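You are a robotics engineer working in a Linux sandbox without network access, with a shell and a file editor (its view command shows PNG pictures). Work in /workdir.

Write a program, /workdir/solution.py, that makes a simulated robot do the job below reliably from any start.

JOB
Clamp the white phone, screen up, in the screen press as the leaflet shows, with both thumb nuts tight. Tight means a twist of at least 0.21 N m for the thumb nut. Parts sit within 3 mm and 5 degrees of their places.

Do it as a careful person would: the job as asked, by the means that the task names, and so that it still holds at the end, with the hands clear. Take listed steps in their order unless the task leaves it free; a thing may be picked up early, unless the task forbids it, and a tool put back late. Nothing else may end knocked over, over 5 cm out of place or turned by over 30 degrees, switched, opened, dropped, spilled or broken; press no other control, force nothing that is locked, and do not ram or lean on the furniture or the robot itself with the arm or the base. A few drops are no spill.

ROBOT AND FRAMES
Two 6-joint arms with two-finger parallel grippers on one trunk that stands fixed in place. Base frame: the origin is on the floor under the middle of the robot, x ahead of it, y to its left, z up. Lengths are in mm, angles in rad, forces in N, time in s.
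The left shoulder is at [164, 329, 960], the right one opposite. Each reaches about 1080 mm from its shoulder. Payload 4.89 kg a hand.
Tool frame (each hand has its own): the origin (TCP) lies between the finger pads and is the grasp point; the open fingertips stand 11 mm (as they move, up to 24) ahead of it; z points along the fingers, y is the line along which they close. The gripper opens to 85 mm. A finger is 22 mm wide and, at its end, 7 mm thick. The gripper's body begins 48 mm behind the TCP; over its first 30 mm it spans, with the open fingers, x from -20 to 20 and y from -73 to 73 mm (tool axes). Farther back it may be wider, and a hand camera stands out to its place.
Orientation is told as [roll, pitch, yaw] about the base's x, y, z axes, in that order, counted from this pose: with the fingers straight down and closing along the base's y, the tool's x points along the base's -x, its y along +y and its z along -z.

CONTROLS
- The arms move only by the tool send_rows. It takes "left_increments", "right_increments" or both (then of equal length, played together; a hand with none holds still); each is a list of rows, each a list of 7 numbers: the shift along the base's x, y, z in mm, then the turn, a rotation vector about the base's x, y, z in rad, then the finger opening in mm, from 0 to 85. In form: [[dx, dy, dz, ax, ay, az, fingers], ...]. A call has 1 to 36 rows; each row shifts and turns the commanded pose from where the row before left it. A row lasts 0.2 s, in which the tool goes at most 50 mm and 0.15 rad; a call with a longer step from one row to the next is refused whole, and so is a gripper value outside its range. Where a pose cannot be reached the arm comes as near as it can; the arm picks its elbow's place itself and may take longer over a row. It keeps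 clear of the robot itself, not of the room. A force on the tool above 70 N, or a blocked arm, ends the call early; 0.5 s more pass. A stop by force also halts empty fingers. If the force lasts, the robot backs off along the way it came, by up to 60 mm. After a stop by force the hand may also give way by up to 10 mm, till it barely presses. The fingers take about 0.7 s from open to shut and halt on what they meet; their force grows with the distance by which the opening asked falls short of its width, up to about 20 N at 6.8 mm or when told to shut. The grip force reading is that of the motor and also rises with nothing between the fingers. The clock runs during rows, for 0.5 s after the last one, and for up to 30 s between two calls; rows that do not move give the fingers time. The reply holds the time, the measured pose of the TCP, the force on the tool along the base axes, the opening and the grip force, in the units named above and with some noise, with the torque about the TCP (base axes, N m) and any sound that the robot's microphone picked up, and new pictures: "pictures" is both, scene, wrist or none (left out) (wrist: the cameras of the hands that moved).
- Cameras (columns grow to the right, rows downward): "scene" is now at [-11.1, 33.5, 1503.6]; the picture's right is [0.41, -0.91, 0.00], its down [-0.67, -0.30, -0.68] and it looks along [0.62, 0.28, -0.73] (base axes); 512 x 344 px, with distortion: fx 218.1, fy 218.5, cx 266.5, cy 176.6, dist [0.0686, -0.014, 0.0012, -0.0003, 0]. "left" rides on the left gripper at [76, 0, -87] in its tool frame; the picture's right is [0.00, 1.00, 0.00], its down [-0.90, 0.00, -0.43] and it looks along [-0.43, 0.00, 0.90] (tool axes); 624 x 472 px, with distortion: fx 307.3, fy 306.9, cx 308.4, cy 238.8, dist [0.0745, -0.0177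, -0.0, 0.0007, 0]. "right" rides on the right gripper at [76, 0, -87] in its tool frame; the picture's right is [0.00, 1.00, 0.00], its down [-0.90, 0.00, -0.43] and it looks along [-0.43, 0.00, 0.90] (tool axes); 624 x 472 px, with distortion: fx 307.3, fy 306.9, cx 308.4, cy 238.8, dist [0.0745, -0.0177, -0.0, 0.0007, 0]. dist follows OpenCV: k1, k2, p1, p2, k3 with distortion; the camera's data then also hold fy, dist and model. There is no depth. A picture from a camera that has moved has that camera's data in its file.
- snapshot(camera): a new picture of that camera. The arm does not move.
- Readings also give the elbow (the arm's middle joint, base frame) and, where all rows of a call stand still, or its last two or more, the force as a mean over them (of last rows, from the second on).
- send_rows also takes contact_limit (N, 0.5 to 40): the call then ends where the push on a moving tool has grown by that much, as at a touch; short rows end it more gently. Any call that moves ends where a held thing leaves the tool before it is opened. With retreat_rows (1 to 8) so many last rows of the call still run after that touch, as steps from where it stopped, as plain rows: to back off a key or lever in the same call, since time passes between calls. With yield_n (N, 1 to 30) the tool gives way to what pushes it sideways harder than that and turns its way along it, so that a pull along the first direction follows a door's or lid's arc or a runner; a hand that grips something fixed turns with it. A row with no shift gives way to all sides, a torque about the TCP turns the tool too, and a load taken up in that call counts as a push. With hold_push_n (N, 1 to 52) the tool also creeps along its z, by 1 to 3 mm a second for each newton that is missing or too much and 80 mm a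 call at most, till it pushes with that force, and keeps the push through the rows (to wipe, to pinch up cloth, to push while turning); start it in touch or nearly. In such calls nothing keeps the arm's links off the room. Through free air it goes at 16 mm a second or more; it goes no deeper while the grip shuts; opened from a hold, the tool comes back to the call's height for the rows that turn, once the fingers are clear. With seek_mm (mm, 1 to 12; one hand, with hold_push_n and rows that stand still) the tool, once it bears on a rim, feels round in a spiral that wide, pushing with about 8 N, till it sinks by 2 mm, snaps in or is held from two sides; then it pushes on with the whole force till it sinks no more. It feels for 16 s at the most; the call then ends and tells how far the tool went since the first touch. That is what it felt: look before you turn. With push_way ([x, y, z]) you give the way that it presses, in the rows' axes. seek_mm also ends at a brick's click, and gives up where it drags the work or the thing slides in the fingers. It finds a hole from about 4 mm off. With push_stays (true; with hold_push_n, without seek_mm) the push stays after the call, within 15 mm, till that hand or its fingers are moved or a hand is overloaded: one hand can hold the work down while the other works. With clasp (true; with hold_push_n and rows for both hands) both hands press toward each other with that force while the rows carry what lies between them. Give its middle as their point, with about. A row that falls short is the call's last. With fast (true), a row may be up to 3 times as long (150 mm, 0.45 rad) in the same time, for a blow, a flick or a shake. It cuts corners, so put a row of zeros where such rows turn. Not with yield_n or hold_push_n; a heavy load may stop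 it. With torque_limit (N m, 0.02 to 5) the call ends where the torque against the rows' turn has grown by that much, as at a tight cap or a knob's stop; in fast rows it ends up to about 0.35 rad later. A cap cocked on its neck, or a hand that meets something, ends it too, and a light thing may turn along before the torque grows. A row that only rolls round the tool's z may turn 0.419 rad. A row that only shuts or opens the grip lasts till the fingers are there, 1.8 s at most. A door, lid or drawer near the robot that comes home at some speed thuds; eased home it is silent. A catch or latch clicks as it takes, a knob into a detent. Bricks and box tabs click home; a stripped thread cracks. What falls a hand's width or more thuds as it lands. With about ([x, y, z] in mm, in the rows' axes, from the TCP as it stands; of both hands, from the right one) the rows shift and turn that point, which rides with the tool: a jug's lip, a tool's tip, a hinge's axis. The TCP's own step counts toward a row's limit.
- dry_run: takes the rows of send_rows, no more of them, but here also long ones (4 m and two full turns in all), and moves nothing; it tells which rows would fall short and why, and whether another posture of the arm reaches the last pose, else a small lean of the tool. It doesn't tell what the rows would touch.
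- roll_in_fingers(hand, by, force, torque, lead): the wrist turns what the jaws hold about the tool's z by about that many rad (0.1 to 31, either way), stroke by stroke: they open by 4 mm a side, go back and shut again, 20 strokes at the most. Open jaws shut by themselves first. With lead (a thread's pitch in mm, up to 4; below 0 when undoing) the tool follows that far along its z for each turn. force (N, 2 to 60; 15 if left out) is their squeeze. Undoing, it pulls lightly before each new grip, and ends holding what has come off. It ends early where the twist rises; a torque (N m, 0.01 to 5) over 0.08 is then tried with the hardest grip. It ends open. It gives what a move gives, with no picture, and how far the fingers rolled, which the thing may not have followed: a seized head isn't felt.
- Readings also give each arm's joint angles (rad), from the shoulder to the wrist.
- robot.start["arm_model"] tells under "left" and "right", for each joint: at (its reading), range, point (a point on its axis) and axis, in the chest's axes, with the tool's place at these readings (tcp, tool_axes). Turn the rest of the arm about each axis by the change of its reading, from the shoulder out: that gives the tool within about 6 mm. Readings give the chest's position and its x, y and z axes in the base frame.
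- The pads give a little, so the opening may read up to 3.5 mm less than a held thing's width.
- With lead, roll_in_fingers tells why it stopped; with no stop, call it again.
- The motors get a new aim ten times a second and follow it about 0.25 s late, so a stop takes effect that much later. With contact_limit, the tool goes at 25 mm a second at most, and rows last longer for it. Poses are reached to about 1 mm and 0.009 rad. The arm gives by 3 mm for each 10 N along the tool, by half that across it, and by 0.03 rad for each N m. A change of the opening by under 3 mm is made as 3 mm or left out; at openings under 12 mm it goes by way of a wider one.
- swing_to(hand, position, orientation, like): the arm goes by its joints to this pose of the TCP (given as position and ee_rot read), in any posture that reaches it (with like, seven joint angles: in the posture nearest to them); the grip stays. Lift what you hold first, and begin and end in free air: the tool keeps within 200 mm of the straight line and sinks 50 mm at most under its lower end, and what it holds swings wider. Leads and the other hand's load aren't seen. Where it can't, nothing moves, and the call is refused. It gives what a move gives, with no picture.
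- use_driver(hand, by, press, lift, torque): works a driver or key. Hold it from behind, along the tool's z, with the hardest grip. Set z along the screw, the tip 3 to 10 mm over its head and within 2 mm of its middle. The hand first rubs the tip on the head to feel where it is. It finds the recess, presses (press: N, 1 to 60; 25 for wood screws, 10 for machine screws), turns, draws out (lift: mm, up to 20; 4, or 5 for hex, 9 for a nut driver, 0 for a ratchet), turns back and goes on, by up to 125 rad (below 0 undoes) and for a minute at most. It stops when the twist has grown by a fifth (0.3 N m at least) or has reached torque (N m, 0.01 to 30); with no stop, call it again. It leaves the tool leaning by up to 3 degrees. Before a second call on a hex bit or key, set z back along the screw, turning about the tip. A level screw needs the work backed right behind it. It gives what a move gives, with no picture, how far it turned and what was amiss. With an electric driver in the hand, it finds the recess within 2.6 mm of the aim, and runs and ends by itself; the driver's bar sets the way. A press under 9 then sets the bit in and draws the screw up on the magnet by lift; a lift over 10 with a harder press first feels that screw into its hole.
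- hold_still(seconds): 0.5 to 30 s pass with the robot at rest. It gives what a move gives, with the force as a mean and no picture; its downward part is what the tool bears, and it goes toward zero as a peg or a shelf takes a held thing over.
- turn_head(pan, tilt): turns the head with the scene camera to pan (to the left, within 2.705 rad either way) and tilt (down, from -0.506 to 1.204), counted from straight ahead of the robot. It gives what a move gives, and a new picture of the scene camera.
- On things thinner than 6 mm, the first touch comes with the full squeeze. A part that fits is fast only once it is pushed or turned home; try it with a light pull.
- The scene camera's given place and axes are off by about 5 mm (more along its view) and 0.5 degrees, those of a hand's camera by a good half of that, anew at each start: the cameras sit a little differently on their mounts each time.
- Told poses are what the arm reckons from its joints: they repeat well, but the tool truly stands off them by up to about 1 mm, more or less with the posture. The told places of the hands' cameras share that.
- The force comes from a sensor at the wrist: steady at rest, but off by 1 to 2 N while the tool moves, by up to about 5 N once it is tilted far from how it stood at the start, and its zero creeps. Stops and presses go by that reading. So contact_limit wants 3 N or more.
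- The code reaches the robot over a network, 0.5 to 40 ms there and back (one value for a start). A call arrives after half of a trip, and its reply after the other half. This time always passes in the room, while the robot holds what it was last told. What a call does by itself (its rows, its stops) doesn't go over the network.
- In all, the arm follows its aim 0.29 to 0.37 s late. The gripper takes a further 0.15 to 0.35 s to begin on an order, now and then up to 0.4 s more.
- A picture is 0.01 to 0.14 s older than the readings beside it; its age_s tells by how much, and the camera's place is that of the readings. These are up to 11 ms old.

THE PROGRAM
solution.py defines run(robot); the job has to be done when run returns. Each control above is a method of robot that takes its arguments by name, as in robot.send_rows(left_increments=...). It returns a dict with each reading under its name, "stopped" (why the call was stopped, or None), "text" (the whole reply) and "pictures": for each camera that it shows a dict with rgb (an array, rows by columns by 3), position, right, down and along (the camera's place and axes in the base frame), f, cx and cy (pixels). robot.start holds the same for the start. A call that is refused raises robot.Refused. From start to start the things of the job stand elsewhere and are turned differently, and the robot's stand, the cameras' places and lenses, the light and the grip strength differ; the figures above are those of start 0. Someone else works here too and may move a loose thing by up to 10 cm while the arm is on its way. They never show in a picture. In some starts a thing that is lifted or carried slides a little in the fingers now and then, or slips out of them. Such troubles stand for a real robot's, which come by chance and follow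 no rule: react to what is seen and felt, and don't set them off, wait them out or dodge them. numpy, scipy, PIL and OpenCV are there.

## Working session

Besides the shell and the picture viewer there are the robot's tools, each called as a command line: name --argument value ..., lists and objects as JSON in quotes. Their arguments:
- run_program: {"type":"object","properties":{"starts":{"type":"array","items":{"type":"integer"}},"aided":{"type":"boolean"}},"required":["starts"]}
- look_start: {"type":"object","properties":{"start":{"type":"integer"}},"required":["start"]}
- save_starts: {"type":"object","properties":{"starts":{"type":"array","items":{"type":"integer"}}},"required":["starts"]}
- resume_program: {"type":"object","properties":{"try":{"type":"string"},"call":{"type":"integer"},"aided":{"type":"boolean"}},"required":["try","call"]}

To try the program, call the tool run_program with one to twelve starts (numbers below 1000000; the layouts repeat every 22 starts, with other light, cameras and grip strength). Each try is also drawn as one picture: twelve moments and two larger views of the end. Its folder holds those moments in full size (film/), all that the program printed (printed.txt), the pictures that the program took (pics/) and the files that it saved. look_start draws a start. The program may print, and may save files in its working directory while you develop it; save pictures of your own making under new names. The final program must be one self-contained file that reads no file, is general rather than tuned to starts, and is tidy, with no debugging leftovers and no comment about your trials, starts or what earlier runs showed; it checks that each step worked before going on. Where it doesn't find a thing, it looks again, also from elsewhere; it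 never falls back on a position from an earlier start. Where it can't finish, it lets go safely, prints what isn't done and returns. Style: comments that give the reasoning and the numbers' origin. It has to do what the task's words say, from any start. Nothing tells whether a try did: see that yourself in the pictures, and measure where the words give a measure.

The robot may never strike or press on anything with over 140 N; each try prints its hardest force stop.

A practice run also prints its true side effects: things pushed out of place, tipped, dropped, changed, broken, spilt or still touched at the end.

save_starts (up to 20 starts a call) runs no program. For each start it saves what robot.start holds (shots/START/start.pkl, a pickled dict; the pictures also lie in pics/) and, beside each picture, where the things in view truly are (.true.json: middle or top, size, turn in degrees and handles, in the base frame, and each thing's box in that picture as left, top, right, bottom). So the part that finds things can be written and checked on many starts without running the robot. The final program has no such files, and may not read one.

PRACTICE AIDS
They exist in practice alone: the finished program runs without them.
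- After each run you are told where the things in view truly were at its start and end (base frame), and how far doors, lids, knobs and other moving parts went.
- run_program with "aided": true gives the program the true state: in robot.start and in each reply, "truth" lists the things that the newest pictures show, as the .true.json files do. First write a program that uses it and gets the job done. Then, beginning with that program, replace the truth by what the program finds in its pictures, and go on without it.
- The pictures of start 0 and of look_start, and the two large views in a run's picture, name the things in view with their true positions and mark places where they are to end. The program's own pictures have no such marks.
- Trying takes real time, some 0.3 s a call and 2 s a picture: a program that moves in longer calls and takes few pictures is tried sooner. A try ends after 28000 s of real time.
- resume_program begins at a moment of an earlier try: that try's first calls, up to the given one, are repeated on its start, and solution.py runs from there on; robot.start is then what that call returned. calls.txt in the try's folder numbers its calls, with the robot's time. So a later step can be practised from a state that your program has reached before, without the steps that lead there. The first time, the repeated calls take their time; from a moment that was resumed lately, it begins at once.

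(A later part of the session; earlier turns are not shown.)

```bash
cd /workdir; sed -n 284,620p src/5_job.py
```

```text
    def find_press(self):
        """Find press, leaflet and bench roughly with the scene camera, and choose the arm."""
        pan, head_tilt = self.robot.start["head pan, tilt"]
        picture, found = self.robot.start["pictures"]["scene"], []
        for turn in (0.3, -0.3, 0.7, -0.7, None):
            scene = View(picture)
            found = spot(scene, PRESS, pose(BENCH_HEIGHT * UP), [], least=0.35)
            if found or turn is None:
                break
            picture = self.robot.turn_head(pan=pan + turn, tilt=head_tilt)["pictures"]["scene"]
        if not found:
            raise Failure("the press is not to be seen")
        self.bench = Bench(facing_away(found[0]))
        self.bench.sketch(scene)
        self.bench.find_leaflet([scene])
        self.arm, idle = sorted((Arm(self.robot, hand) for hand in ("left", "right")),
                                key=lambda arm: norm(arm.base - found[0][:3, 3]))
        self.park(idle)

    def park(self, idle):
        """Draw the idle arm in, and swing it outward till it is well off the working arm's way."""
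        corners = apply(self.bench.frame, box((-330, 330), (-280, 200), (0,)))
        swept = cv2.convexHull(np.r_[corners, [self.arm.base]][:, :2].astype(np.float32))
        outward, (points, _) = np.sign(idle.base[1] - self.arm.base[1]), hand_points(85)
        stance = idle.stance(idle.T)[0]
        stance[1] = min(stance[1], 400)
        path = [idle.from_stance(stance)]
        while len(path) < 30 and cv2.pointPolygonTest(swept, path[-1][:2, 3].tolist(), True) > -350:
            stance[0] += 0.05 * outward
            T = idle.from_stance(stance)
            if self.bench.sideroom(np.r_[apply(T, points), [idle.stance(T)[1]]]) < 100:
                break
            path.append(T)
        idle.follow(path, speed=40)

    def measure_press(self):
        """Measure the press from several sides, and with it how the camera sits on the hand.

        The press stands still while the hand turns and leans, which tells the two apart.
        """
        bench, views = self.bench, []
        for yaw in (0, 0.6, -0.6):
            view = self.look_at(apply(bench.frame, (0, 0, 20)), 320, yaw, pitch=0.15)
            fits = [Fit([view], PRESS, T, [], ANYHOW * (1, 1, 2, 0.05, 0.05, 1), FAR)
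                    for T in spot(view, PRESS, bench.frame, [], (0, -25, 25), least=0.35)[:3]]
            if any(fit.good for fit in fits):
                bench.frame = facing_away(max(fits, key=lambda fit: fit.match).T)
                views.append(view)
                break
        else:
            raise Failure("the hand camera does not find the press")
        bench.find_leaflet(views)
        bench.observe(view)
        bench.find_edges()  # again, since the arm may have hidden an end from the scene camera
        for yaw, pitch in ((0, 0.5), (1.4, 0.35), (1.4, 0), (-1.4, 0), (-1.4, 0.35)):
            views.append(self.look_at(apply(bench.frame, (0, 0, 20)), 225, yaw, pitch))
        x, guess = np.zeros(12), bench.frame
        spread = np.array([4, 4, 8, 0.01, 0.01, 0.01, 10, 10, 10, 0.0005, 0.0005, 0.05])
        for reach in (20, *FAR, 2):
            edges = [e for e in (Edges(v, PRESS, bench.frame, [], reach) for v in views) if e.count]

            def misfit(x):
                self.camera_error, bench.frame = pose(x[:3], x[3:6]), guess @ pose(x[6:9], x[9:])
                for view in views:
                    view.T = view.told @ self.camera_error
                return np.concatenate([e.misfit(bench.frame) for e in edges])

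            x = solve(misfit, np.concatenate([e.weight for e in edges]), x, spread, reach)
            error = misfit(x)
        if np.median(np.abs(error)) > 0.6:
            raise Setback("the pictures of the press do not agree")
        bench.find_leaflet(views)
        bench.loose.clear()  # what was found before the camera was measured lies too high or low
        for view in views:
            bench.observe(view)
        return True

    def survey(self, wanted=None):
        """Look over the bench around the press, till the wanted part is found if one is named."""
        bench, views = self.bench, []
        places = [(170, -120), (-170, -120)]
        if wanted:
            places += [(-230, 90), (0, 90), (230, 90), (0, -200), (-400, -100)]
        for x, y in places:
            views.append(self.look_at(apply(bench.frame, (x, y, 0)), 340))
            bench.observe(views[-1])
            if wanted and wanted not in bench.loose:
                bench.note(wanted, bench.search(views[-1], wanted, ALL_HEIGHTS))
            if wanted in bench.loose:
                break
        if wanted and wanted not in bench.loose:
            bench.note(wanted, bench.glimpse(views, wanted))
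        bench.find_edges()
        return True

    def examine(self, name, yaw):
        """Measure a part where it should be; from three sides if one picture leaves a doubt."""
        bench, shape, guess = self.bench, PARTS[name], self.bench.loose[name]
        distance = 260 if shape is BAR else 220
        # A nut on its stud can only be higher or lower, which shows best from the side.
        on_stud = name in NUTS and self.seat_error(name, guess)[0] < 5
        views = [self.look_at(guess[:3, 3], distance, yaw, 0.45 * on_stud)]
        bench.observe(views[0], but=name)
        if on_stud:
            fit = max((Fit(views, NUT, moved(self.seat(name), z * UP), bench.things(name), ON_STUD)
                       for z in (0, 5, 10)), key=lambda fit: fit.match)
            fit = Fit(views, NUT, fit.T, bench.things(name), ON_STUD, FINE)
        else:
            fit = Fit(views, shape, guess, bench.things(name), ANYHOW / 5)
        if fit.good and fit.match > 0.75 and name not in self.upset:
            bench.note(name, fit.T)
            return views
        leads = (bench.search(views[0], name, ALL_HEIGHTS), fit.T if fit.good else None,
                 bench.glimpse(views, name), guess)
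        guess = next(T for T in leads if T is not None)
        views += [self.look_at(guess[:3, 3], distance, yaw + turn, 0.3) for turn in (1.3, -1.3)]
        bench.note(name, bench.triangulate(views, name, guess))
        for view in views:
            bench.observe(view, but=name)
        if shape is PHONE and name in bench.loose and all(
                darkness(view, bench.loose[name], []) > 0.6 for view in views):
            raise Failure("the phone has fallen on its face")
        return views

    def locate(self, name):
        """Measure a part and give the views of it; where it is not, look all over."""
        for yaw in (0, 0.5, -0.5, 0.2):
            if name not in self.bench.loose:
                self.survey(name)
            if name in self.bench.loose:
                views = self.examine(name, yaw)
                if name in self.bench.loose:
                    self.upset.discard(name)
                    return views
        raise Failure(f"the {name} is not to be found")

    # ---- handling

    def seat(self, name, turned=0.0):
        x = self.studs.get(name, 0)
        return self.bench.frame @ pose((x, 0, SEAT_HEIGHT[name]), turned * UP)

    def seat_error(self, name, T):
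        """How far a pose is beside a part's seat and above it, and by what angle it is off."""
        off = inv(self.seat(name)) @ T
        twist = 0 if PARTS[name].round else abs(np.arcsin(off[1, 0]))
        return norm(off[:2, 3]), off[2, 3], max(tilt(off), twist)

    def choose_grasp(self, options, T, ground, slack=5):
        """The best of these grasps that the arm reaches and that has room, or None."""
        best, hands = (np.inf, None), {}
        for grasp in sorted(options, key=lambda grasp: grasp.cost):
            if grasp.cost > best[0]:
                break
            if grasp.opening not in hands:
                hands[grasp.opening] = hand_points(grasp.opening, grasp.opening - 6)
            (points, gaps), tool = hands[grasp.opening], T @ grasp.T
            if tilt(tool) < np.pi - MOST_LEAN or not self.reaches(tool, points, slack):
                continue
            way_in = [moved(tool, back * way_out(tool)) for back in (0, 12, OVER_GRASP)]
            if (self.reaches(way_in[-1], points, slack)
                    and all(self.bench.headroom(ground, at, points, gaps) > 0 for at in way_in)):
                stance, _, stretch = self.arm.stance(tool)
                cost = (grasp.cost + 0.2 * abs(stance[5]) + ramp(stretch, 25, 0)
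                        + 3 * self.arm.cramped(tool))
                if cost < best[0]:
                    best = (cost, grasp)
        return best[1]

    def last_look(self, name, views):
        """From just over a part, see that it is still there, and measure it once more."""
        bench, shape, T = self.bench, PARTS[name], self.bench.loose[name]
        view = self.picture()
        bench.observe(view, but=name)
        there = Fit([view], shape, T, bench.things(name), ANYHOW / 5, FAR)
        if there.good and norm(there.T[:3, 3] - T[:3, 3]) < 4:
            bench.note(name, Fit([*views, view], shape, there.T, bench.things(name), ANYHOW / 5).T)
        elif (tilt(T) < 10 * DEGREE and there.share > 0.3  # or else the press may just hide it
              or Silhouettes([view], [bench.traces(view, name)], shape).filled(T) < -0.45):
            raise Setback(f"the {name} is not where it was")
        here = bench.local(bench.loose[name])
        if tilt(here) < 3 * DEGREE and abs(here[2, 3]) < 2:  # it lies flat on the bench
            here = pose(here[:3, 3] * (1, 1, 0.4), heading(here) * UP)
        return bench.frame @ here

    def pick(self, name, grasp, views):
        """Take a part, check by the opening and by a picture that it is held, and lift it."""
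        arm, bench, shape = self.arm, self.bench, PARTS[name]
        goal = bench.loose[name] @ grasp.T
        way, tips = way_out(goal), apply(goal, fingertip(grasp.width) * UP)
        clear = min(((apply(bench.loose[name], shape.corners) - tips) @ way).max() + 4, 42)
        self.travel(moved(goal, max(OVER_GRASP, clear + 8) * way))
        T = self.last_look(name, views)
        goal = T @ grasp.T
        if bench.headroom(bench.heights(name, grow=0), goal, *hand_points(grasp.opening)) < -1.5:
            raise Setback(f"something has come to lie by the {name}")
        arm.set_fingers(grasp.opening)
        arm.follow([moved(goal, (clear + 3) * way)], speed=10)
        arm.settle(moved(goal, (clear + 3) * way))
        if self.lower((arm.T - goal)[:3, 3] @ way, 8, way) > 2:
            raise Setback(f"the fingers met something over the {name}")
        arm.set_fingers(0)  # the fingers' pads give, so the opening reads up to 3.5 mm short
        if not -4.5 < (arm.opening - grasp.width) / (3 if grasp.askew else 1) < 2.5:
            raise Setback(f"the fingers did not get the {name}")
        self.held, self.grasp, self.in_hand = name, grasp, inv(arm.T) @ T
        self.in_hand[1, 3] = inv(grasp.T)[1, 3]  # the fingers have centred it
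        if shape.round:  # so that, as with the other parts, its own y joins the fingers
            self.in_hand = self.in_hand @ pose(turn=heading(grasp.T) * UP)
        self.as_picked = self.in_hand
        del bench.loose[name]
        arm.shift(self.carry_height() * UP, speed=8, rest=2)
        if not grasp.askew:
            self.measure_held(self.picture())

    def holds(self):
        return self.held is not None and self.arm.opening > 0.7 * self.grasp.width

    def measure_held(self, view):
        """See how the part sits in the fingers, where it may have slid. Gives shape and pose."""
        arm, shape = self.arm, PARTS[self.held]
        if not self.holds():
            raise Setback(f"the {self.held} has left the fingers")
        if "pad" in self.held:
            shape = pad_shape(shape.stuff, arm.opening + 0.3)  # rubber narrows in the grip
        # Between flat fingers it can only slide along them and pivot about the line joining them.
        guess = arm.T @ moved(self.as_picked, (self.in_hand - self.as_picked)[:3, 3] * (1, 0, 1),
                              turn_between(self.as_picked, self.in_hand) * (0, 1, 0))
        best = Fit([view], shape, guess, [], NOT_SLID, FINE)
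        for slide, sink, droop in sorted(itertools.product((0, 8, -8), (0, 6), (0, 0.15, -0.15)),
                                         key=np.count_nonzero):
            fit = Fit([view], shape, guess @ pose((slide, 0, -sink), (0, droop, 0)), [], HELD, FAR)
            if fit.good and fit.match > best.match + 0.03:
                best = fit
            if best.good and best.match > 0.75:
                break
        if not best.good:
            raise Setback(f"the {self.held} is not seen clearly in the fingers")
        self.in_hand = inv(arm.T) @ best.T
        return shape, best.T

    def let_go(self, opening):
        arm, name = self.arm, self.held
        self.bench.loose[name], self.held = arm.T @ self.in_hand, None
        arm.set_fingers(opening)
        self.rise()

    def most_level(self, points, gaps):
        """The held part's pose over a level surface: as near to flat as leaves the hand room."""
        tool, corners = inv(self.as_picked), PARTS[self.held].corners
        axis = np.cross(UP, tool[:3, 2]) + 1e-9  # a turn about it brings the hand upright
        for angle in np.arange(0, np.pi - tilt(tool) + DEGREE, 2 * DEGREE):
            T = pose(turn=angle * axis / norm(axis))
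            part, hand = apply(T, corners)[:, 2].min(), (apply(T @ tool, points)[:, 2] - gaps).min()
            if hand > part - 3 and tilt(T @ tool) > np.pi - MOST_LEAN:
                break
        return moved(T, -min(part, hand) * UP)

    def put_aside(self):
        """Lay the held part on the nearest bare spot where it can be taken up well.

        A spot's cost is the way to it in mm; drawbacks count as the detour that they are worth.
        """
        arm, bench, shape = self.arm, self.bench, PARTS[self.held]
        opening = self.grasp.width + (24 if self.grasp.askew else 9)  # room to tip flat
        ground, (points, gaps) = bench.heights(grow=5), hand_points(opening, self.grasp.width)
        upright = [grasp for grasp in grasps(shape) if grasp.cost < 0.1]
        plan = shape.underside(margin=15 if self.grasp.askew else 7) + UP
        unseen = cv2.morphologyEx((bench.cover == 0).astype(np.uint8), cv2.MORPH_OPEN,
                                  np.ones((5, 5)))
        laying, here = self.most_level(points, gaps) @ inv(self.as_picked), bench.local(arm.T)
        yaw = np.arctan2(here[1, 1], here[0, 1]) - np.arctan2(laying[1, 1], laying[0, 1])
        spots = itertools.product(np.arange(-300, 301, 12), np.arange(bench.front + 40, 100, 12),
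                                  np.arange(-180, 180, 15) * DEGREE)
        best = (np.inf, None)
        for cost, x, y, turn in sorted((np.hypot(x - here[0, 3], y - here[1, 3]) + 50 * abs(turn),
                                        x, y, turn) for x, y, turn in spots):
            if cost > best[0]:
                break
            spot_here = pose((x, y, 0), (yaw + turn) * UP)
            T, footprint = bench.frame @ spot_here, apply(spot_here, plan)
            if footprint[:, 1].min() < bench.front + 15 or bench.headroom(ground, T, plan) < 0:
                continue
            tool = T @ laying
            if (self.reaches(tool, points) and self.reaches(moved(tool, OVER_GRASP * UP), points)
                    and bench.headroom(ground, tool, points, gaps) > -1.5):
                columns, rows = bench.cells(footprint).T // 2
                cost += 300 * unseen[rows, columns].mean()
                cost += 300 * arm.cramped(tool)
                cost += 5 * max(0, 185 - bench.sideroom(T[:3, 3]))
                if cost < best[0] and not self.choose_grasp(upright, T, ground, slack=25):
                    cost += 1000
                if cost < best[0]:
                    best = (cost, tool)
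        if best[1] is None:
            raise Failure(f"there is no room to lay the {self.held} down")
        self.travel(moved(best[1], self.carry_height() * UP))
        self.lower(self.carry_height() + 3, force=8)
        if self.grasp.askew or self.slid_far():
            self.upset.add(self.held)
        self.in_hand = self.as_picked
        self.let_go(opening)

    def push_outcome(self, name, touch, ground):
        """How far to push a part at a touch, and a cost that is low if it can then be taken."""
        bench, shape, T = self.bench, PARTS[name], self.bench.loose[name]
        options = [grasp for grasp in grasps(shape) if grasp.cost < 10][::3]
        x, y, _ = apply(bench.local(T), shape.middle)
        flat = bench.frame @ pose((x, y, 0), heading(bench.local(T)) * UP)
        handy, best = apply(bench.frame, (0, -150, 0)), (np.inf, 0)
        for length in range(20, 200, 10):
            change = pushed(shape, T, touch, length)
            footprint = apply(change @ flat, shape.underside(margin=15))
            if (bench.headroom(ground, change @ T, shape.underside(-4)) < -6
                    or apply(inv(bench.frame), footprint)[:, 1].min() < bench.front
                    or bench.sideroom(footprint) < -12 or abs(heading(change)) > 1):
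                break
            if (bench.headroom(ground, change @ flat, shape.underside(-4)) > -1
                    and self.choose_grasp(options, change @ flat, ground, slack=15)):
                return length, length
            gain = norm(flat[:3, 3] - handy) - norm(apply(change, flat[:3, 3]) - handy)
            best = min(best, (400 - gain - 2 * min(length, 40), length))
        return best

    def push_poses(self, name, touch, on_top, length, ground):
        """The first and last pose of the shut fingers in a push, as upright as goes; or None."""
        bench, (points, gaps) = self.bench, hand_points(0)
        top = apply(inv(touch) @ bench.loose[name], PARTS[name].corners)[:, 2].max()
        tips = 0 if on_top else max(1.5 - bench.local(touch)[2, 3], -8)
        band = (tips - 1, tips + (5 if on_top else 9))
        leans = itertools.product(range(-40, 41, 10), range(-30, 31, 10), (180, 0, 90, 270))
        for pitch, roll, yaw in sorted(leans, key=lambda lean: abs(lean[0]) + 1.5 * abs(lean[1])):
            T = pose(turn=yaw * DEGREE * UP) @ leaning(0, pitch, roll, tips, band)
            hand = apply(T, points)
            if hand[gaps > 1, 2].min() < top + 5:  # only the fingers may meet the part
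                continue
            meets = 0 if on_top else -hand[hand[:, 2] < top + 4, 0].max()
```

```bash
cd /workdir; cat src/3_arm.py; cat dev/t16.py; cat dev/t30.py; ls dev/benches | head -50
```

```text
# --------------------------------------------------------------------------------- arm

class Setback(Exception):
    """A step did not work, but it can be tried again after a new look."""


class Failure(Exception):
    """The job cannot be finished."""


class Arm:
    """One arm: its readings, its geometry, and moves along given poses."""

    AIM_STEP, TURN_STEP = 1.0, 0.5 * DEGREE  # the motors take their aim in steps of this size
    FOREARM_RADIUS = 49  # at its end, where it stands out farthest to the side

    def __init__(self, robot, hand):
        self.robot, self.hand = robot, hand
        model = robot.start["arm_model"][hand]
        joint, across = np.array(model["point"]), np.array(model["axis"][1])
        self.base = joint[0] + robot.start["chest position"]
        self.links = sum(norm(np.cross(joint[b] - joint[a], across)) for a, b in ((1, 3), (3, 4)))
        self.forearm_aside, self.wrist_aside = (joint[4:6] - joint[0]) @ across
        self.knuckle = abs((joint[6] - joint[5]) @ model["axis"][5])
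        self.tool = (model["tcp"] - joint[5]) @ model["tool_axes"][2]
        self.note(robot.start)
        self.aim, self.fingers = self.T, min(self.opening, 85.0)
        self.times_blocked = 0

    def note(self, reply):
        turn = Rotation.from_euler("xyz", reply[self.hand + "_ee_rot"]).as_rotvec()
        self.T = pose(reply[self.hand + "_position"], turn) @ FINGERS_DOWN
        self.opening = reply[self.hand + "_opening"]
        self.torque = np.array(reply[self.hand + "_ft_torque"])

    def stance(self, T):
        """A pose as the arm makes it.

        Gives [swing of the shoulder, the wrist's distance, the TCP's height, the three wrist
        angles], where the forearm ends, and how much more the elbow could stretch.
        """
        wrist = T[:3, 3] - self.tool * T[:3, 2] - self.base
        swing = np.arctan2(wrist[1], wrist[0]) - np.arcsin(
            np.clip(self.wrist_aside / norm(wrist[:2]), -1, 1))
        out, across, _ = pose(turn=swing * UP)[:3, :3].T
        pitch = np.arctan2(T[:3, 2] @ out, -T[2, 2])
        lean = np.arcsin(np.clip(T[:3, 2] @ across, -1, 1))
        knuckle = out * np.cos(pitch) + UP * np.sin(pitch)
        twist = np.arctan2(-knuckle @ T[:3, 1], -knuckle @ T[:3, 0])
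        wrist = wrist - self.knuckle * knuckle
        forearm_end = self.base + wrist + (self.forearm_aside - self.wrist_aside) * across
        slack = self.links - np.hypot(wrist @ out, wrist[2])
        return np.array([swing, wrist @ out, T[2, 3], pitch, lean, twist]), forearm_end, slack

    def from_stance(self, stance):
        """The pose of a stance, drawn in where the elbow would have to be quite straight."""
        swing, distance, height, pitch, lean, twist = stance
        hand = (pose(turn=(0, -pitch, 0)) @ pose((self.knuckle, 0, 0), (lean, 0, 0))
                @ pose((0, 0, -self.tool), twist * UP) @ FINGERS_DOWN)
        rise = height - hand[2, 3] - self.base[2]
        distance = min(distance, np.sqrt(max((self.links - 3) ** 2 - rise ** 2, 0)))
        return pose(self.base, swing * UP) @ pose((distance, self.wrist_aside, rise)) @ hand

    def cramped(self, T):
        """From 0 to 1 as the hand points back toward the robot or in under its own forearm."""
        pitch, lean = self.stance(T)[0][3:5]
        return ramp(min(pitch, lean * np.sign(self.wrist_aside)), -0.3, -1)

    def follow(self, poses, speed=25.0, spin=0.13, rest=1, **limit):
        """Go straight from pose to pose at speed mm a row. False if a given limit ended it."""
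        rows, at = [], self.aim
        for T in poses:
            shift, turn = T[:3, 3] - at[:3, 3], turn_between(at, T)
            count = max(1, int(np.ceil(max(norm(shift) / speed, norm(turn) / spin))))
            rows += [(np.r_[shift, turn] / count).tolist() + [self.fingers]] * count
            at = T
        rows += [[0.0] * 6 + [self.fingers]] * rest
        for first in range(0, len(rows), 36):
            reply = self.robot.send_rows(**{self.hand + "_increments": rows[first:first + 36]},
                                         **limit)
            self.note(reply)
            if reply["stopped"]:
                self.aim = self.T
                if limit and "asked" in reply["stopped"]:
                    return False
                self.times_blocked += "blocked" in reply["stopped"]
                if self.times_blocked > 2:
                    raise Failure("the arm keeps meeting something")
                raise Setback(reply["stopped"])
        self.aim = at
        if norm(at[:3, 3] - self.T[:3, 3]) > 8 or norm(turn_between(at, self.T)) > 0.06:
            self.aim = self.T
            raise Setback("the arm fell short")
        return True

    def shift(self, by, **options):
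        return self.follow([moved(self.aim, by)], **options)

    def settle(self, goal):
        """Step the aim till the measured pose is the nearest one that the motors can take."""
        for _ in range(3):
            shift, turn = goal[:3, 3] - self.T[:3, 3], turn_between(self.T, goal)
            shift[np.abs(shift) < 0.55 * self.AIM_STEP] = 0
            turn[np.abs(turn) < 0.65 * self.TURN_STEP] = 0
            if not shift.any() and not turn.any():
                return
            self.follow([moved(self.aim, shift, turn)])

    def set_fingers(self, opening):
        if opening != self.fingers:
            self.fingers = float(opening)
            self.follow([])

    def roll(self, **how):
        """Turn a nut along its thread; gives the angle rolled, and why it stopped if it did."""
        reply = self.robot.roll_in_fingers(hand=self.hand, lead=THREAD_LEAD, **how)
        self.note(reply)
        self.aim, self.fingers = self.T, float(np.clip(self.opening, 0, 85))
        return reply["fingers rolled"], reply["stopped"] or ""


def hand_points(*openings):
    """Points over the gripper and its camera (tool frame), and the gap that each must keep."""
    fingers, body = [], []
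    for opening, j in itertools.product(openings, (-1, 1)):
        end, half = fingertip(opening), opening / 2
        for back, thick in ((0, 7), (5, 8.5), (10, 10), (20, 13), (30, 14)):
            fingers += box(np.linspace(-11, 11, 5), j * (half + np.linspace(0, thick, 3)),
                           (end - back,))
        body += box((-15, 0, 15), j * (half + np.linspace(0, 31, 4)), (end - 38,))
    body += box((-20, -7, 7, 20), np.linspace(-73, 73, 12), (-48, -78))
    body += [(x, y, z) for x, y in circle(45, count=16) for z in (-80, *range(-110, -300, -45))]
    body += box(np.linspace(52, 102, 5), np.linspace(-22, 22, 4), (-76, -112))  # the camera
    return np.array(fingers + body), np.r_[np.full(len(fingers), 0.3), np.full(len(body), 8.0)]

sys_argv=__import__('sys').argv; __import__('sys').argv=['x']
exec(open('/workdir/dev/t15.py').read())
class Fake:
    class Refused(Exception): pass
    def __init__(s,start,hand):
        s.start=start; s.h=hand; s.T=P(start[hand+'_position'],np.degrees(start[hand+'_ee_rot'])); s.trace=[]; s.block=0
    def send_rows(s,**k):
        for r in k[s.h+'_increments']:
            assert norm(r[:3])<=50 and norm(r[3:6])<=0.15 and 0<=r[6]<=85,r
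            s.T=moved(s.T,r[:3],r[3:6]); s.trace.append(s.T@FINGERS_DOWN)
        h=s.h
        return {'stopped':None,h+'_position':s.T[:3,3],h+'_ee_rot':Rotation.from_matrix(s.T[:3,:3]).as_euler('xyz'),h+'_opening':max(r[6],s.block),h+'_force':[0]*3,h+'_ft_torque':[0]*3}
def job_at(run,n):
    r=Run(run); j=Job(Fake(_st,r.hand)); j.arm=Arm(j.robot,r.hand); j.bench=bench_at(r,n); j.r=r
    j.robot.T=r.states[n]['tool']@FINGERS_DOWN; j.arm.T=j.arm.aim=r.states[n]['tool']
    j.last_look=lambda name,views: j.bench.loose[name]; j.measure_held=lambda v:None; j.picture=lambda:None
    return j
def act(j,name):
    b=j.bench; T=b.loose[name]; sh=PARTS[name]; t=time.time()
    g=j.choose_grasp(grasps(sh)+(askew_grasps(sh) if tilt(T)>5*DEGREE else []),T,b.heights(name))
    print(name,'at',S(b.local(T)))
    if g:
        print('  grasp',round(g.cost,1),g.exact,g.askew,round(g.width,1),S(g.T@FINGERS_DOWN),'tool',S(b.local(T@g.T)@FINGERS_DOWN))
        j.robot.block=g.width; j.pick(name,g,[]); j.put_aside(); j.robot.block=0; j.arm.set_fingers(85); print('  laid',S(b.local(b.loose[name])),'stance',np.degrees(j.arm.stance(j.arm.T)[0][3:]).round())
    else:
        try: j.nudge(name); print('  pushed to',S(b.local(b.loose[name])),'tool',S(b.local(j.arm.T)@FINGERS_DOWN))
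        except Setback as e: print('  ',e)
    print('   t',round(time.time()-t,1))
if len(sys_argv)>1:
  for run,n in (('017_start17',19),('017_start21',19),('017_start6',51)):
    j=job_at(run,n); act(j,'green pad')
    if run!='017_start6': act(j,'green pad')
  j=job_at('017_start6',51); b=j.bench
  for p,e in (((0,-57,21),(45,0,0)),((0,57,21),(-45,0,0)),((0,-48,26),(62,0,0)),((0,0,26.5),(29,0,0)),((0,0,26.5),(-29,0,0)),((10,0,27),(0,-13,0)),((0,-20,41),(0,0,4))):
    b.loose['green pad']=b.frame@P(p,e); act(j,'green pad')
  for p,e in (((-90,-90,15),(180,0,0)),((-90,-90,14.3),(90,0,30)),((-90,70,15),(180,0,0)),((-95,-30,27),(180,0,0)),((-95,-30,12),(0,0,0)),((95,30,26.3),(90,0,0))):
    b.loose[NUTS[0]]=b.frame@P(p,e); act(j,NUTS[0])
  b.loose['bridge bar']=b.frame@P((0,-200,12),(90,0,0)); act(j,'bridge bar')
"""offline: the whole sequence of moves on each recorded bench; argv: gap [moved]"""
import sys; ARGS=sys.argv[1:]; sys.argv=['x']
exec(open('/workdir/dev/t16.py').read())
from multiprocessing import Pool
WALL_GAP=float(ARGS[0])
def make(f):
    d=pickle.load(open(f,'rb')); h=d.pop('hand'); j=Job(Fake(_st,h)); j.arm=Arm(j.robot,h); j.bench=b=Bench(d['frame']); vars(b).update(d)
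    T=b.frame@pose((0,-200,260),np.pi/2*UP)@FINGERS_DOWN; j.robot.T=T@FINGERS_DOWN; j.arm.T=j.arm.aim=T
    j.last_look=lambda name,views: j.bench.loose[name]; j.measure_held=lambda v:None; j.picture=lambda:None
    def lu(name,turned,height):
        goal=moved(j.seat(name,turned),(height-SEAT_HEIGHT[name])*UP)@inv(j.in_hand); j.arm.follow([goal]); return goal
    j.line_up=lu
    return j
def fit_part(j,name):
    b=j.bench; sh=PARTS[name]; s=''
    for k in range(5):
        try:
            T=b.loose[name]; j.look_at(T[:3,3],260 if sh is BAR else 220)
            g=j.choose_grasp(grasps(sh)+(askew_grasps(sh) if tilt(T)>5*DEGREE else []),T,b.heights(name))
            if g is None: j.nudge(name); s+='N'; continue
            j.robot.block=g.width; j.pick(name,g,[])
            if g.exact: j.set_in(name); j.robot.block=0; b.seated[name]=b.loose.pop(name); return s+f'{g.cost:.1f}'
            j.put_aside(); j.robot.block=0; s+=f'R{g.cost:.0f}>'
        except (Setback,Failure) as e:
            s+=f'[{e}]'; j.held=None; j.robot.block=0; break
    b.loose.pop(name,None); b.seated[name]=j.seat(name); return s+'FAIL'
def one(f):
    j=make(f); out=[]
    for name in PARTS:
        if name not in j.bench.loose: out.append('-'); j.bench.seated[name]=j.seat(name); continue
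        out.append(fit_part(j,name))
    for n in NUTS: j.take_nut(n,SEAT_HEIGHT[n]); j.look_at(j.seat(n)[:3,3],220,0,0.45)
    m=min(j.bench.sideroom(j.arm.stance(T)[1])-49 for T in j.robot.trace)
    return f.split('/')[-1][:-4],int(f[:-4].split('start')[1])%22,' | '.join(out),round(float(m),1)
if len(ARGS)==1:
    cv2.setNumThreads(1); fs={}
    for f in sorted(glob.glob('/workdir/dev/benches/*.pkl')): fs[int(f[:-4].split('start')[1])%22]=f
    with Pool(2) as p:
        for o in p.imap(one,[fs[k] for k in sorted(fs)]): print(*o,flush=True)
020_start22.pkl
020_start23.pkl
020_start24.pkl
020_start25.pkl
020_start26.pkl
020_start27.pkl
020_start28.pkl
020_start29.pkl
020_start39.pkl
020_start41.pkl
020_start42.pkl
020_start43.pkl
029_start147.pkl
029_start176.pkl
029_start26.pkl
029_start30.pkl
029_start31.pkl
029_start32.pkl
029_start33.pkl
029_start34.pkl
029_start35.pkl
029_start36.pkl
029_start38.pkl
029_start40.pkl
030_start100.pkl
030_start101.pkl
030_start102.pkl
030_start103.pkl
030_start104.pkl
030_start105.pkl
030_start106.pkl
030_start107.pkl
030_start108.pkl
030_start109.pkl
030_start110.pkl
030_start111.pkl
```

```bash
cd /workdir; cat src/1_shapes.py
```

```text
"""Clamp the phone in the screen press.

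The leaflet's order is: green pad, phone (screen up), red pad, pressure plate (boss up),
bridge bar over both studs, two thumb nuts. One arm does it all. Every thing is found by
its colour and then measured by fitting its known outline to the hand camera's pictures.

Each part goes through one loop: look where it is; if that is not its seat, bring it one step
nearer (push it clear, lay it down for a better grip, set it in, screw it down); look again.
So the same loop checks each step, and copes with a part that was moved or has slipped.

Lengths are in mm, angles in rad, and a pose is a 4 x 4 matrix.
"""
import functools
import itertools
from collections import namedtuple

import cv2
import numpy as np
from numpy.linalg import inv, norm
from scipy.ndimage import gaussian_filter1d, maximum_filter1d
from scipy.optimize import differential_evolution
from scipy.spatial import ConvexHull
from scipy.spatial.transform import Rotation

# ---------------------------------------------------------------------------- geometry

UP = np.array([0.0, 0.0, 1.0])
DEGREE = np.pi / 180
FINGERS_DOWN = np.diag([-1.0, 1.0, -1.0, 1.0])  # the tool at roll = pitch = yaw = 0


def pose(at=(0, 0, 0), turn=(0, 0, 0)):
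    T = np.eye(4)
    T[:3, :3] = cv2.Rodrigues(np.array(turn, float))[0]
    T[:3, 3] = at
    return T


def apply(T, points):
    return np.asarray(points, float) @ T[:3, :3].T + T[:3, 3]


def moved(T, shift=(0, 0, 0), turn=(0, 0, 0)):
    """T shifted, and turned about its own origin, both along the base's axes."""
    return pose(T[:3, 3] + shift, turn) @ pose(-T[:3, 3]) @ T


def turn_between(A, B):
    return Rotation.from_matrix(B[:3, :3] @ A[:3, :3].T).as_rotvec()


def tilt(T):
    return np.arccos(np.clip(T[2, 2], -1, 1))


def heading(T):
    return np.arctan2(T[1, 0], T[0, 0])


def ramp(x, low, high):
    """0 at low, 1 at high, straight between them."""
    return np.clip((x - low) / (high - low), 0, 1)


# ------------------------------------------------------------------------------ shapes

class Solid:
    """A convex body. Its stuff says what it looks like; a traced one is used to measure."""

    def __init__(self, stuff, corners, traced=True):
        self.stuff, self.traced = stuff, traced
        self.corners = np.array(corners, float)
        self.planes = np.unique(ConvexHull(self.corners).equations.round(6), axis=0)

    def entry(self, eyes, rays):
        """How far each ray runs before it enters the body; infinite where it misses."""
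        outside = eyes @ self.planes[:, :3].T + self.planes[:, 3]
        rate = rays @ self.planes[:, :3].T + 1e-12
        run = -outside / rate
        near = np.where(rate < 0, run, 0).max(-1)
        far = np.where(rate > 0, run, np.inf).min(-1)
        return np.where(near < far, near, np.inf)


def box(xs, ys, zs):
    return list(itertools.product(xs, ys, zs))


def prism(plan, low, high):
    return [(x, y, z) for x, y in plan for z in (low, high)]


def face(plan, z):
    return prism(plan, z - 0.04, z)


def circle(radius, x=0.0, count=32):
    angles = np.arange(count) * 2 * np.pi / count
    return [(x + radius * np.cos(a), radius * np.sin(a)) for a in angles]


def rounded(half_length, half_width, radius):
    return [(i * (half_length - radius + radius * np.cos(a)),
             j * (half_width - radius + radius * np.sin(a)))
            for i in (-1, 1) for j in (-1, 1) for a in np.linspace(0, np.pi / 2, 5)]


class Shape:
    """A rigid thing, with its origin in the middle of its underside and x along it.

    The first solid is the face that it is searched by. grip is the range of heights over
    which its sides can be held.
    """

    def __init__(self, solids, grip=(0, 0)):
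        self.solids, self.grip = solids, grip
        self.stuff = solids[0].stuff
        self.face = solids[0].corners.max(0)
        self.corners = np.concatenate([s.corners for s in solids])
        self.length, self.width, _ = np.ptp(self.corners, axis=0)
        self.height = self.corners[:, 2].max()
        self.round = self.length < 1.1 * self.width
        self.middle = np.mean(grip) * UP

    def underside(self, margin=0):
        """Points all over the underside, and over a margin around it."""
        half = np.array([self.length, self.width]) / 2 + margin
        points = np.array(box(*(np.linspace(-h, h, int(h / 3) + 2) for h in half), (0,)))
        return points[norm(points, axis=1) < 1.1 * half[0]] if self.round else points


# The sizes of the kit were triangulated from close pictures of the hand camera.
BASE_TOP, GUIDE_TOP, STUD_TOP = 12.0, 41.0, 74.0  # over the bench
STUD_X = 90.0  # each stud, from the middle of the press
THREAD_LEAD = 1.25  # M8
RIDGE = 45 * DEGREE  # from one ridge of a nut's knurl to the next, as the fingers feel them
ON_THREAD = STUD_TOP - 3.5  # a nut slips this far over its stud before the thread begins


def press_shape():
    """Blue base, two black U-guides with chamfered lips (0.7 mm of play a side), studs."""
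    solids = [Solid("blue", box((-111.7, 111.7), (-47.7, 47.7), (1.6, 11.2))
                    + box((-111.1, 111.1), (-47.1, 47.1), (1.0, 11.8)))]
    wall, lip = (BASE_TOP, GUIDE_TOP - 3), (GUIDE_TOP,)
    for i in (-1, 1):
        solids.append(Solid("black", box((66.7 * i, 71.6 * i), (-35.35, 35.35), wall)
                            + box((69.0 * i, 71.6 * i), (-35.35, 35.35), lip)))
        for j in (-1, 1):
            solids.append(Solid("black", box((46.1 * i, 66.7 * i), (30.45 * j, 35.35 * j), wall)
                                + box((46.1 * i, 66.7 * i), (32.8 * j, 35.35 * j), lip)))
        solids.append(Solid("steel", prism(circle(4.5, STUD_X * i, 12), BASE_TOP, STUD_TOP),
                            traced=False))
    return Shape(solids)


def pad_shape(colour, width=59.4):
    return Shape([Solid(colour, prism(rounded(65.9, width / 2, 6), 0.4, 8))], grip=(0, 8))


def faced_shape(stuff, plan, grip, *more):
    """A metal part: its sides mirror what is around it, so only the top face is traced."""
    low, top = grip
    return Shape([Solid(stuff, face(plan, top)),
                  Solid("side", prism(plan, low, top - 0.05), traced=False), *more], grip)


def hand_shape(opening):
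    """What the hand camera sees of the gripper: palm, fingers and their links."""
    end, half = fingertip(opening), opening / 2
    bodies = [box((-20, 20), (-40, 40), (-78, -52))]
    for j in (-1, 1):
        bodies.append(box((-11.5, 11.5), (j * (half - 0.3), j * (half + 8)), (end + 0.5,))
                      + box((-11.5, 11.5), (j * (half - 0.3), j * (half + 15)),
                            (end - 20, end - 40)))
        bodies.append(box((-15, 15), (j * (half + 4), j * (half + 31)), (end - 38, end - 60))
                      + box((-20, 20), (j * 6, j * 73), (-60, -78)))
    return Shape([Solid("hand", corners, traced=False) for corners in bodies])


def fingertip(opening):
    """How far the fingertips stand ahead of the TCP; from touching a table at each opening."""
    return float(np.interp(opening, (0, 24, 45, 60, 72, 85), (24.3, 24, 21.9, 19.2, 16.1, 11.1)))


PRESS = press_shape()
GUIDES_AND_STUDS = Shape(PRESS.solids[1:])
PHONE = Shape([Solid("neutral", face(rounded(66, 29.35, 6.8), 9.4)),  # the white rim
               Solid("screen", face(rounded(64.1, 27.8, 4.9), 9.5)),
               Solid("side", prism(rounded(66, 29.7, 7), 0, 9.3), traced=False)], grip=(0, 9))
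PLATE = faced_shape("grey", rounded(65.8, 29.6, 5.7), (0, 7.8),
                    Solid("steel", prism(circle(16, count=16), 7.8, 16), traced=False))
BAR = faced_shape("orange", rounded(105.85, 11.9, 0.1), (0, 9.9),
                  *[Solid("hole", face(circle(4.75, STUD_X * i), 9.95)) for i in (-1, 1)])
COLLAR = Solid("side", prism(circle(8, count=16), 0.1, 5), traced=False)
NUT = faced_shape("yellow", circle(14.57), (5, 14.95),  # a knurled disc on a narrow collar
                  Solid("hole", face(circle(4.29), 15)), COLLAR)
NUT_FROM_BELOW = Shape([Solid("yellow", face(circle(14.57), 5)), NUT.solids[1],
                        Solid("hole", face(circle(4.29), 0.05)), COLLAR])
# An A3 sheet that leans back by 30 degrees; the origin is the middle of its lower edge.
LEAFLET = Shape([Solid("paper", box((-213, 213), (-3, 195), (0,))
                       + box((-213, 213), (-3,), (8,))
                       + box((-213, 213), (146, 156), (268,)), traced=False)])

# Leaflet steps 2 to 6: each part lies on the one before. The nuts of step 7 lie on the bar.
STACK = {"green pad": pad_shape("green"), "phone": PHONE, "red pad": pad_shape("red"),
         "pressure plate": PLATE, "bridge bar": BAR}
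NUTS = ("first thumb nut", "second thumb nut")
PARTS = {**STACK, **{name: NUT for name in NUTS}}
SEAT_HEIGHT = dict(zip(PARTS, (BASE_TOP, 20.0, 29.3, 37.3, 53.3, 63.3, 63.3)))
```

```bash
cd /workdir; cat dev/t15.py | head -40; cat dev/t31.py; cat dev/t32.py; nproc; ls runs | tail -30
```

```text
exec(open('/workdir/dev/lib.py').read())
def bench_at(r,n):
    """rebuild the bench as it was at snapshot n"""
    st=r.states[n]; b=Bench(r.frame); b.leaflet=st['leaflet']
    f=sorted(glob.glob(r.d+'/pics/*_scene.png'))[0]; p=json.load(open(f[:-3]+'json')); p['rgb']=cv2.imread(f)[:,:,::-1]
    b.sketch(View(p)); b.left,b.right,b.front=st['edges']
    for k in r.snaps[:8]: b.observe(r.view(k))
    b.loose=dict(st['loose']); b.seated=dict(st['seated']); return b
if __name__=='__main__' and len(sys.argv)>3:
    r=Run(sys.argv[1]); name=[k for k in PARTS if k.startswith(sys.argv[2])][0]; ns=[int(a) for a in sys.argv[3:]]
    b=bench_at(r,ns[0]); vs=[r.view(n) for n in ns]
    t=time.time(); maps=[b.traces(v,name) for v in vs]; g=b.glimpse(vs,name); print(S(b.local(g)),time.time()-t)
    sil=Silhouettes(vs,maps,PARTS[name])
    for k in range(3):
        t=time.time(); T=sil.best(b.frame,b.local(g)[:2,3],(0,np.pi) if PARTS[name].round else (-1.6,1.6)); f=Fit(vs,PARTS[name],T,b.things(name),ANYHOW/5)
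        print(S(b.local(T)),sil.sums(T),round(time.time()-t,1),'|',S(b.local(f.T)),f.share,f.match)
    save([draw(v,[(PARTS[name],T)],z=1) for v in vs]+[cv2.cvtColor(((m+1)*127).astype(np.uint8),cv2.COLOR_GRAY2BGR) for m in maps],len(vs))
import sys; sys.argv=['x']
exec(open('/workdir/dev/t16.py').read())
j=job_at('030_start106',220); b=j.bench
for p in ((-89,-18,12),(-89,18,12),(89,-14,12),(-103,-5,12),(-100,-12,12),(-88,-25,12),(104,0,12)):
    b.loose[NUTS[0]]=b.frame@P(p,(0,0,0)); j.pushes=[]; act(j,NUTS[0])
"""replay the move of call 279 in 034_start75"""
import sys; sys.argv=['x']
exec(open('/workdir/dev/t16.py').read())
d='/workdir/runs/034_start75'
snaps=[int(l.split()[0]) for l in open(d+'/calls.txt') if l.strip().endswith('snapshot')]
fs=[f for f in sorted(glob.glob(d+'/pics/*_right.png')) if '/000_' not in f]; files=dict(zip(snaps,fs))
def load(f):
    p=json.load(open(f[:-3]+'json')); p['rgb']=cv2.imread(f)[:,:,::-1]; return View(p)
def view(n,opening=85):
    v=load(files[n]); v.n=n; v.tool=v.told@inv(MOUNT); v.hand=[(hand_shape(opening),v.tool)]; return v
import os
if not os.path.exists('/workdir/dev/b75.pkl'):
    b=Bench(P((868,-315,740),(0,0,-90))); b.sketch(load(d+'/pics/000_scene.png'))
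    vs=[view(n) for n in snaps[:8]]; b.find_leaflet(vs[:6])
    for v in vs: b.observe(v)
    b.find_edges(); b.loose.clear()
    for n in list(PARTS)[:6]: b.seated[n]=b.frame@pose((-90*(n in NUTS),0,SEAT_HEIGHT[n]))
    for n in (269,271): b.observe(view(n))
    pickle.dump(vars(b),open('/workdir/dev/b75.pkl','wb'))
b=Bench(np.eye(4)); vars(b).update(pickle.load(open('/workdir/dev/b75.pkl','rb')))
j=Job(Fake(_st,'right')); j.arm=Arm(j.robot,'right'); j.bench=b
name=NUTS[1]; print({k:S(b.local(T)) for k,T in b.loose.items()},b.left,b.right,b.front)
v=view(278,28); T=v.tool; print('tool',S(b.local(T)@FINGERS_DOWN))
j.robot.T=T@FINGERS_DOWN; j.arm.T=j.arm.aim=T; j.arm.opening=28; j.arm.fingers=0; j.robot.block=28
nut=moved(b.loose.pop(name),7*UP); nut=pose(nut[:3,3],heading(T@FINGERS_DOWN)*UP)
j.held=name; j.in_hand=j.as_picked=inv(T)@nut; print('in hand',S(j.in_hand))
class Done(Exception): pass
def lu(*a): raise Done
j.line_up=lu
try: j.set_in(name)
except Done: pass
pts,gaps=hand_points(28); g0=b.heights(grow=0)
for i,T in enumerate(j.robot.trace,1):
    here=apply(b.local(T),pts); c,r=b.cells(here).T; h=here[:,2]-g0[r,c]
    print(i,S(b.local(T)@FINGERS_DOWN),'fingers',h[gaps<1].min().round(1),'body',h[gaps>1].min().round(1),pts[gaps>1][h[gaps>1].argmin()],here[gaps>1][h[gaps>1].argmin()])
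2
034_start76
034_start77
034_start78
034_start79
035_start75
036_start47
036_start53
036_start54
036_start56
036_start57
036_start60
036_start62
036_start70
036_start73
036_start75
036_start78
036_start79
037_start78
038_start106
038_start108
038_start111
038_start23
038_start29
038_start47
038_start60
038_start62
038_start70
038_start73
038_start75
038_start78
```

```bash
cd /workdir; cat dev/lib.py; cat src/9_debug.py; cat runs/038_start108/printed.txt | head -50
```

```text
import pickle,time,json,glob,sys,re
exec(''.join(open(f).read() for f in sorted(glob.glob('/workdir/src/[1-5]_*.py'))))
np.set_printoptions(precision=2,suppress=True,linewidth=200)
def S(T): return f'{T[:3,3]} {np.degrees(Rotation.from_matrix(T[:3,:3]).as_euler("xyz"))}'
def P(p,e): return pose(p,Rotation.from_euler('xyz',np.radians(e)).as_rotvec())
def nums(s): return [np.array(x.split(),float) for x in re.findall(r'\[([-0-9. e]+)\]',s)]
_st=pickle.load(open('/workdir/shots/0/start.pkl','rb'))
MOUNT=inv(P(_st['left_position'],np.degrees(_st['left_ee_rot']))@FINGERS_DOWN)@View(_st['pictures']['left']).told
class Run:
    def __init__(s,d):
        s.name=d; s.d=d='/workdir/runs/'+d; s.log=open(d+'/log.txt').read().split('\n')
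        s.hand=[l for l in s.log if 'find_press' in l][0].split()[3]
        v=nums([l for l in s.log if 'measure_press press' in l][0]); s.frame=P(v[0],v[1]); s.cam=P(v[-2],v[-1]); s.leaflet=s.frame@P(v[2],v[3])
        s.snaps=[int(l.split()[0]) for l in open(d+'/calls.txt') if l.strip().endswith('snapshot')]
        fs=sorted(glob.glob(f'{d}/pics/*_{s.hand}.png'),key=lambda f:int(f.split('/')[-1].split('_')[0]))[1:]
        s.files=dict(zip(s.snaps,fs)); s.states={}
        try: s.states=pickle.load(open(d+'/states.pkl','rb'))
        except FileNotFoundError:
            st=pickle.load(open(f'/workdir/shots/{d.split("start")[-1]}/start.pkl','rb')); h=s.hand
            s.mount=inv(P(st[h+'_position'],np.degrees(st[h+'_ee_rot']))@FINGERS_DOWN)@View(st['pictures'][h]).told
        else: last=s.states[max(s.states)]; s.frame,s.cam=last['frame'],last['cam']
    def view(s,n,opening=85):
        f=s.files[n]; p=json.load(open(f[:-3]+'json')); p['rgb']=cv2.imread(f)[:,:,::-1]
        v=View(p); v.T=v.told@s.cam; v.n=n
        if s.states: v.st=s.states[n]; v.tool,v.opening=v.st['tool'],v.st['opening']
        else: v.tool,v.opening=v.told@inv(s.mount),opening
        v.hand=[(hand_shape(v.opening),v.tool)]; return v
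def draw(v,things=(),edges=(),z=2,crop=None):
    im=cv2.resize(v.rgb[:,:,::-1].astype(np.uint8),None,fx=z,fy=z,interpolation=cv2.INTER_CUBIC)
    def dot(p,c): cv2.circle(im,tuple(int(round(a)) for a in (np.array(p)+.5)*z-.5),1 if z>1.5 else 0,c,-1)
    for sh,T in things:
        for so in sh.solids:
            r=outline(v,so,T,step=5)
            if r and (so.traced or sh is PRESS): [dot(p,(255,255,255)) for p in r[1]]
    for e in edges:
        if e.count: [dot(p,(0,255,0) if w>0.2 else (0,0,255)) for p,w in zip(e.found,e.weight)]
    if crop: im=im[int(crop[1]*z):int(crop[3]*z),int(crop[0]*z):int(crop[2]*z)].copy()
    cv2.putText(im,str(v.n),(5,20),0,0.6,(0,255,255),2); return im
def save(ims,cols=3):
    ims=list(ims)
    while len(ims)%cols: ims.append(ims[0]*0)
    cv2.imwrite('/workdir/view/a.png',np.vstack([np.hstack(ims[i:i+cols]) for i in range(0,len(ims),cols)]))


# ---- DEV ONLY
import pickle, time, functools, traceback
np.set_printoptions(precision=2, suppress=True, linewidth=200)
_log = []; _calls = []; _clock = [0]; _t0 = time.time()
def LOG(*a):
    _log.append(f'{_clock[0]:6.1f} #{len(_calls):<3d} ' + ' '.join(str(x) for x in a))
def _s(T): return f'{T[:3,3]} {np.degrees(Rotation.from_matrix(T[:3,:3]).as_euler("xyz")).round(1)}'
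class _Proxy:
    def __init__(s, r): s._r = r; s.start = r.start; s.Refused = r.Refused
    def __getattr__(s, n):
        f = getattr(s._r, n)
        def g(**k):
            o = f(**k); _calls.append((n, k, {a: b for a, b in o.items() if a != 'pictures'})); _clock[0] = o.get('clock', _clock[0])
            h = 'left' if 'left_increments' in k or k.get('hand') == 'left' else 'right'
            extra = [l for l in o['text'].split('\n') if not l.startswith(('left', 'right', 'chest', 'head', 'clock', 'taken', 'stops so'))]
            if extra or 'contact_limit' in k or n == 'hold_still':
                LOG('   ', n, {a: b for a, b in k.items() if 'incr' not in a and a != 'hand'}, [e[:24] + '.. as asked' if 'as was asked' in e else e[:130] for e in extra], o.get(h + '_position'), o.get(h + '_ee_rot') if n != 'send_rows' else '', 'F', o.get(h + '_force'), 'T', o.get(h + '_ft_torque'), o.get(h + '_opening'))
            return o
        return g
def _wrap(cls, name, after):
    f = getattr(cls, name)
    @functools.wraps(f)
    def g(self, *a, **k):
        try: r = f(self, *a, **k)
        except (Setback, Failure) as e:
            if not hasattr(e, 'seen'): e.seen = 1; LOG('!!', name, str(e)[:120])
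            raise
        m = after(self, r, *a, **k)
        if m: LOG(name, m)
        return r
    setattr(cls, name, g)
def _b(j): b = j.bench; return f'press {_s(b.frame)} leaflet {None if b.leaflet is None else _s(b.local(b.leaflet))} edges {b.left} {b.right} {b.front}'
_wrap(Job, 'find_press', lambda j, r: j.arm.hand + ' ' + _b(j))
_wrap(Job, 'measure_press', lambda j, r: _b(j) + ' cam ' + _s(j.camera_error))
_wrap(Job, 'survey', lambda j, r, *a: f'{a} edges {j.bench.left} {j.bench.right} {j.bench.front} ' + '; '.join(f'{n[:9]} {T[:3,3].round()}' for n, T in j.bench.loose.items()))
_wrap(Job, 'locate', lambda j, r, n, *a: f'{n} {_s(j.bench.loose[n])} local {_s(j.bench.local(j.bench.loose[n]))}')
_wrap(Job, 'pick', lambda j, r, n, *a: f'{n} exact={a[0].exact} askew={a[0].askew} cost {a[0].cost:.1f} w {a[0].width:.1f} stance {np.degrees(j.arm.stance(j.arm.T)[0][3:]).round()} grasp {_s(inv(j.as_picked) @ FINGERS_DOWN)} open {j.arm.opening} slack {j.arm.stance(j.arm.T)[2]:.0f} side {j.sideroom(j.arm.T, hand_points(60)[0]):.0f}')
_fit = Fit.__init__; _last = [None]
def _fi(s, *a, **k): _fit(s, *a, **k); _last[0] = s
Fit.__init__ = _fi
_wrap(Job, 'measure_held', lambda j, r, *a: f'slid {_s(inv(j.as_picked) @ j.in_hand)} at {_s(j.bench.local(r[1]))} m {_last[0].match:.2f}')
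for _n in ('set_in', 'nudge', 'put_aside', 'recover', 'mount', 'run_down', 'tighten', 'inspect', 'withdraw'):
    _wrap(Job, _n, lambda j, r, *a: f'{a} done {"" if r is None else r}')
for _n in ('travel', 'look_at', 'line_up'):
    _wrap(Job, _n, lambda j, r, *a, **k: None)
_wrap(Bench, 'triangulate', lambda b, r, v, n, g: f'{n} guess {b.local(g)[:3,3]} -> {None if r is None else _s(b.local(r))}')
_wrap(Job, 'push_poses', lambda j, r, n, a, t, l, g: r and f'touch {_s(j.bench.local(a))} top={t} {l} mm {_s(j.bench.local(r[0]) @ FINGERS_DOWN)}')
_wrap(Job, 'most_level', lambda j, r, *a: _s(r))
def _nuts(o): return [t['yaw'] for t in sorted(o.get('truth', []), key=lambda t: -t.get('centre', (0, 0))[1]) if 'nut' in t['name']]
def _du(j, r, n, *a):
    h = j.arm.hand; seq = list(itertools.takewhile(lambda c: c[2][h + '_opening'] < 31, _calls[-3::-1]))[::-1]
    return f'Q {n[:6]} {r:.2f} steps {len(seq)} {seq and _nuts(seq[0][2])} -> {_nuts(_calls[-1][2])} grip {seq and seq[0][2][h + "_finger_force"]}: ' + ' '.join(str(round(100 * c[2][h + '_ft_torque'][2])) for c in seq)
_wrap(Job, 'draw_up', _du)
_states = {}; _drift = []
_wrap(Arm, 'follow', lambda a, r, *x, **k: _drift.append((len(_calls), (a.aim - a.T)[:3, 3], turn_between(a.T, a.aim))))
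def _keep(j, r):
    b = j.bench; _states[len(_calls)] = dict(tool=j.arm.T, opening=j.arm.opening, frame=b.frame, cam=j.camera_error, loose=dict(b.loose), seated=dict(b.seated), leaflet=b.leaflet, held=j.held, in_hand=j.in_hand, as_picked=j.as_picked, edges=(b.left, b.right, b.front))
_wrap(Job, 'picture', _keep)
_run = run
def run(robot):
    _log.clear(); _calls.clear()
    try: _run(_Proxy(robot))
    except Exception:
        LOG(traceback.format_exc()); raise
    finally:
        LOG('real', round(time.time() - _t0), 'cpu', round(time.process_time()))
        open('log.txt', 'w').write('\n'.join(_log) + '\n')
        pickle.dump(_states, open('states.pkl', 'wb')); pickle.dump((_calls, _drift), open('calls.pkl', 'wb'))
fitting the green pad: the green pad is not where it was; trying again
fitting the green pad: there is no room to take or to push the green pad; trying again
fitting the green pad: there is no room to take or to push the green pad; trying again
fitting the green pad: there is no room to take or to push the green pad; trying again
fitting the green pad: there is no room to take or to push the green pad; trying again
fitting the green pad: there is no room to take or to push the green pad; trying again
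fitting the green pad: there is no room to take or to push the green pad; trying again
fitting the green pad: there is no room to take or to push the green pad; trying again
fitting the green pad: there is no room to take or to push the green pad; trying again
fitting the green pad: there is no room to take or to push the green pad; trying again
fitting the green pad: there is no room to take or to push the green pad; trying again
fitting the green pad: there is no room to take or to push the green pad; trying again
fitting the green pad: there is no room to take or to push the green pad; trying again
fitting the green pad: there is no room to take or to push the green pad; trying again
fitting the green pad: there is no room to take or to push the green pad; trying again
fitting the green pad: there is no room to take or to push the green pad; trying again
fitting the green pad: there is no room to take or to push the green pad; trying again
fitting the green pad: there is no room to take or to push the green pad; trying again
fitting the green pad: there is no room to take or to push the green pad; trying again
fitting the green pad: there is no room to take or to push the green pad; trying again
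fitting the green pad: there is no room to take or to push the green pad; trying again
fitting the green pad: there is no room to take or to push the green pad; trying again
Stopped: fitting the green pad did not work out. Not done: green pad, phone, red pad, pressure plate, bridge bar, first thumb nut, second thumb nut, tightening, last check.
```

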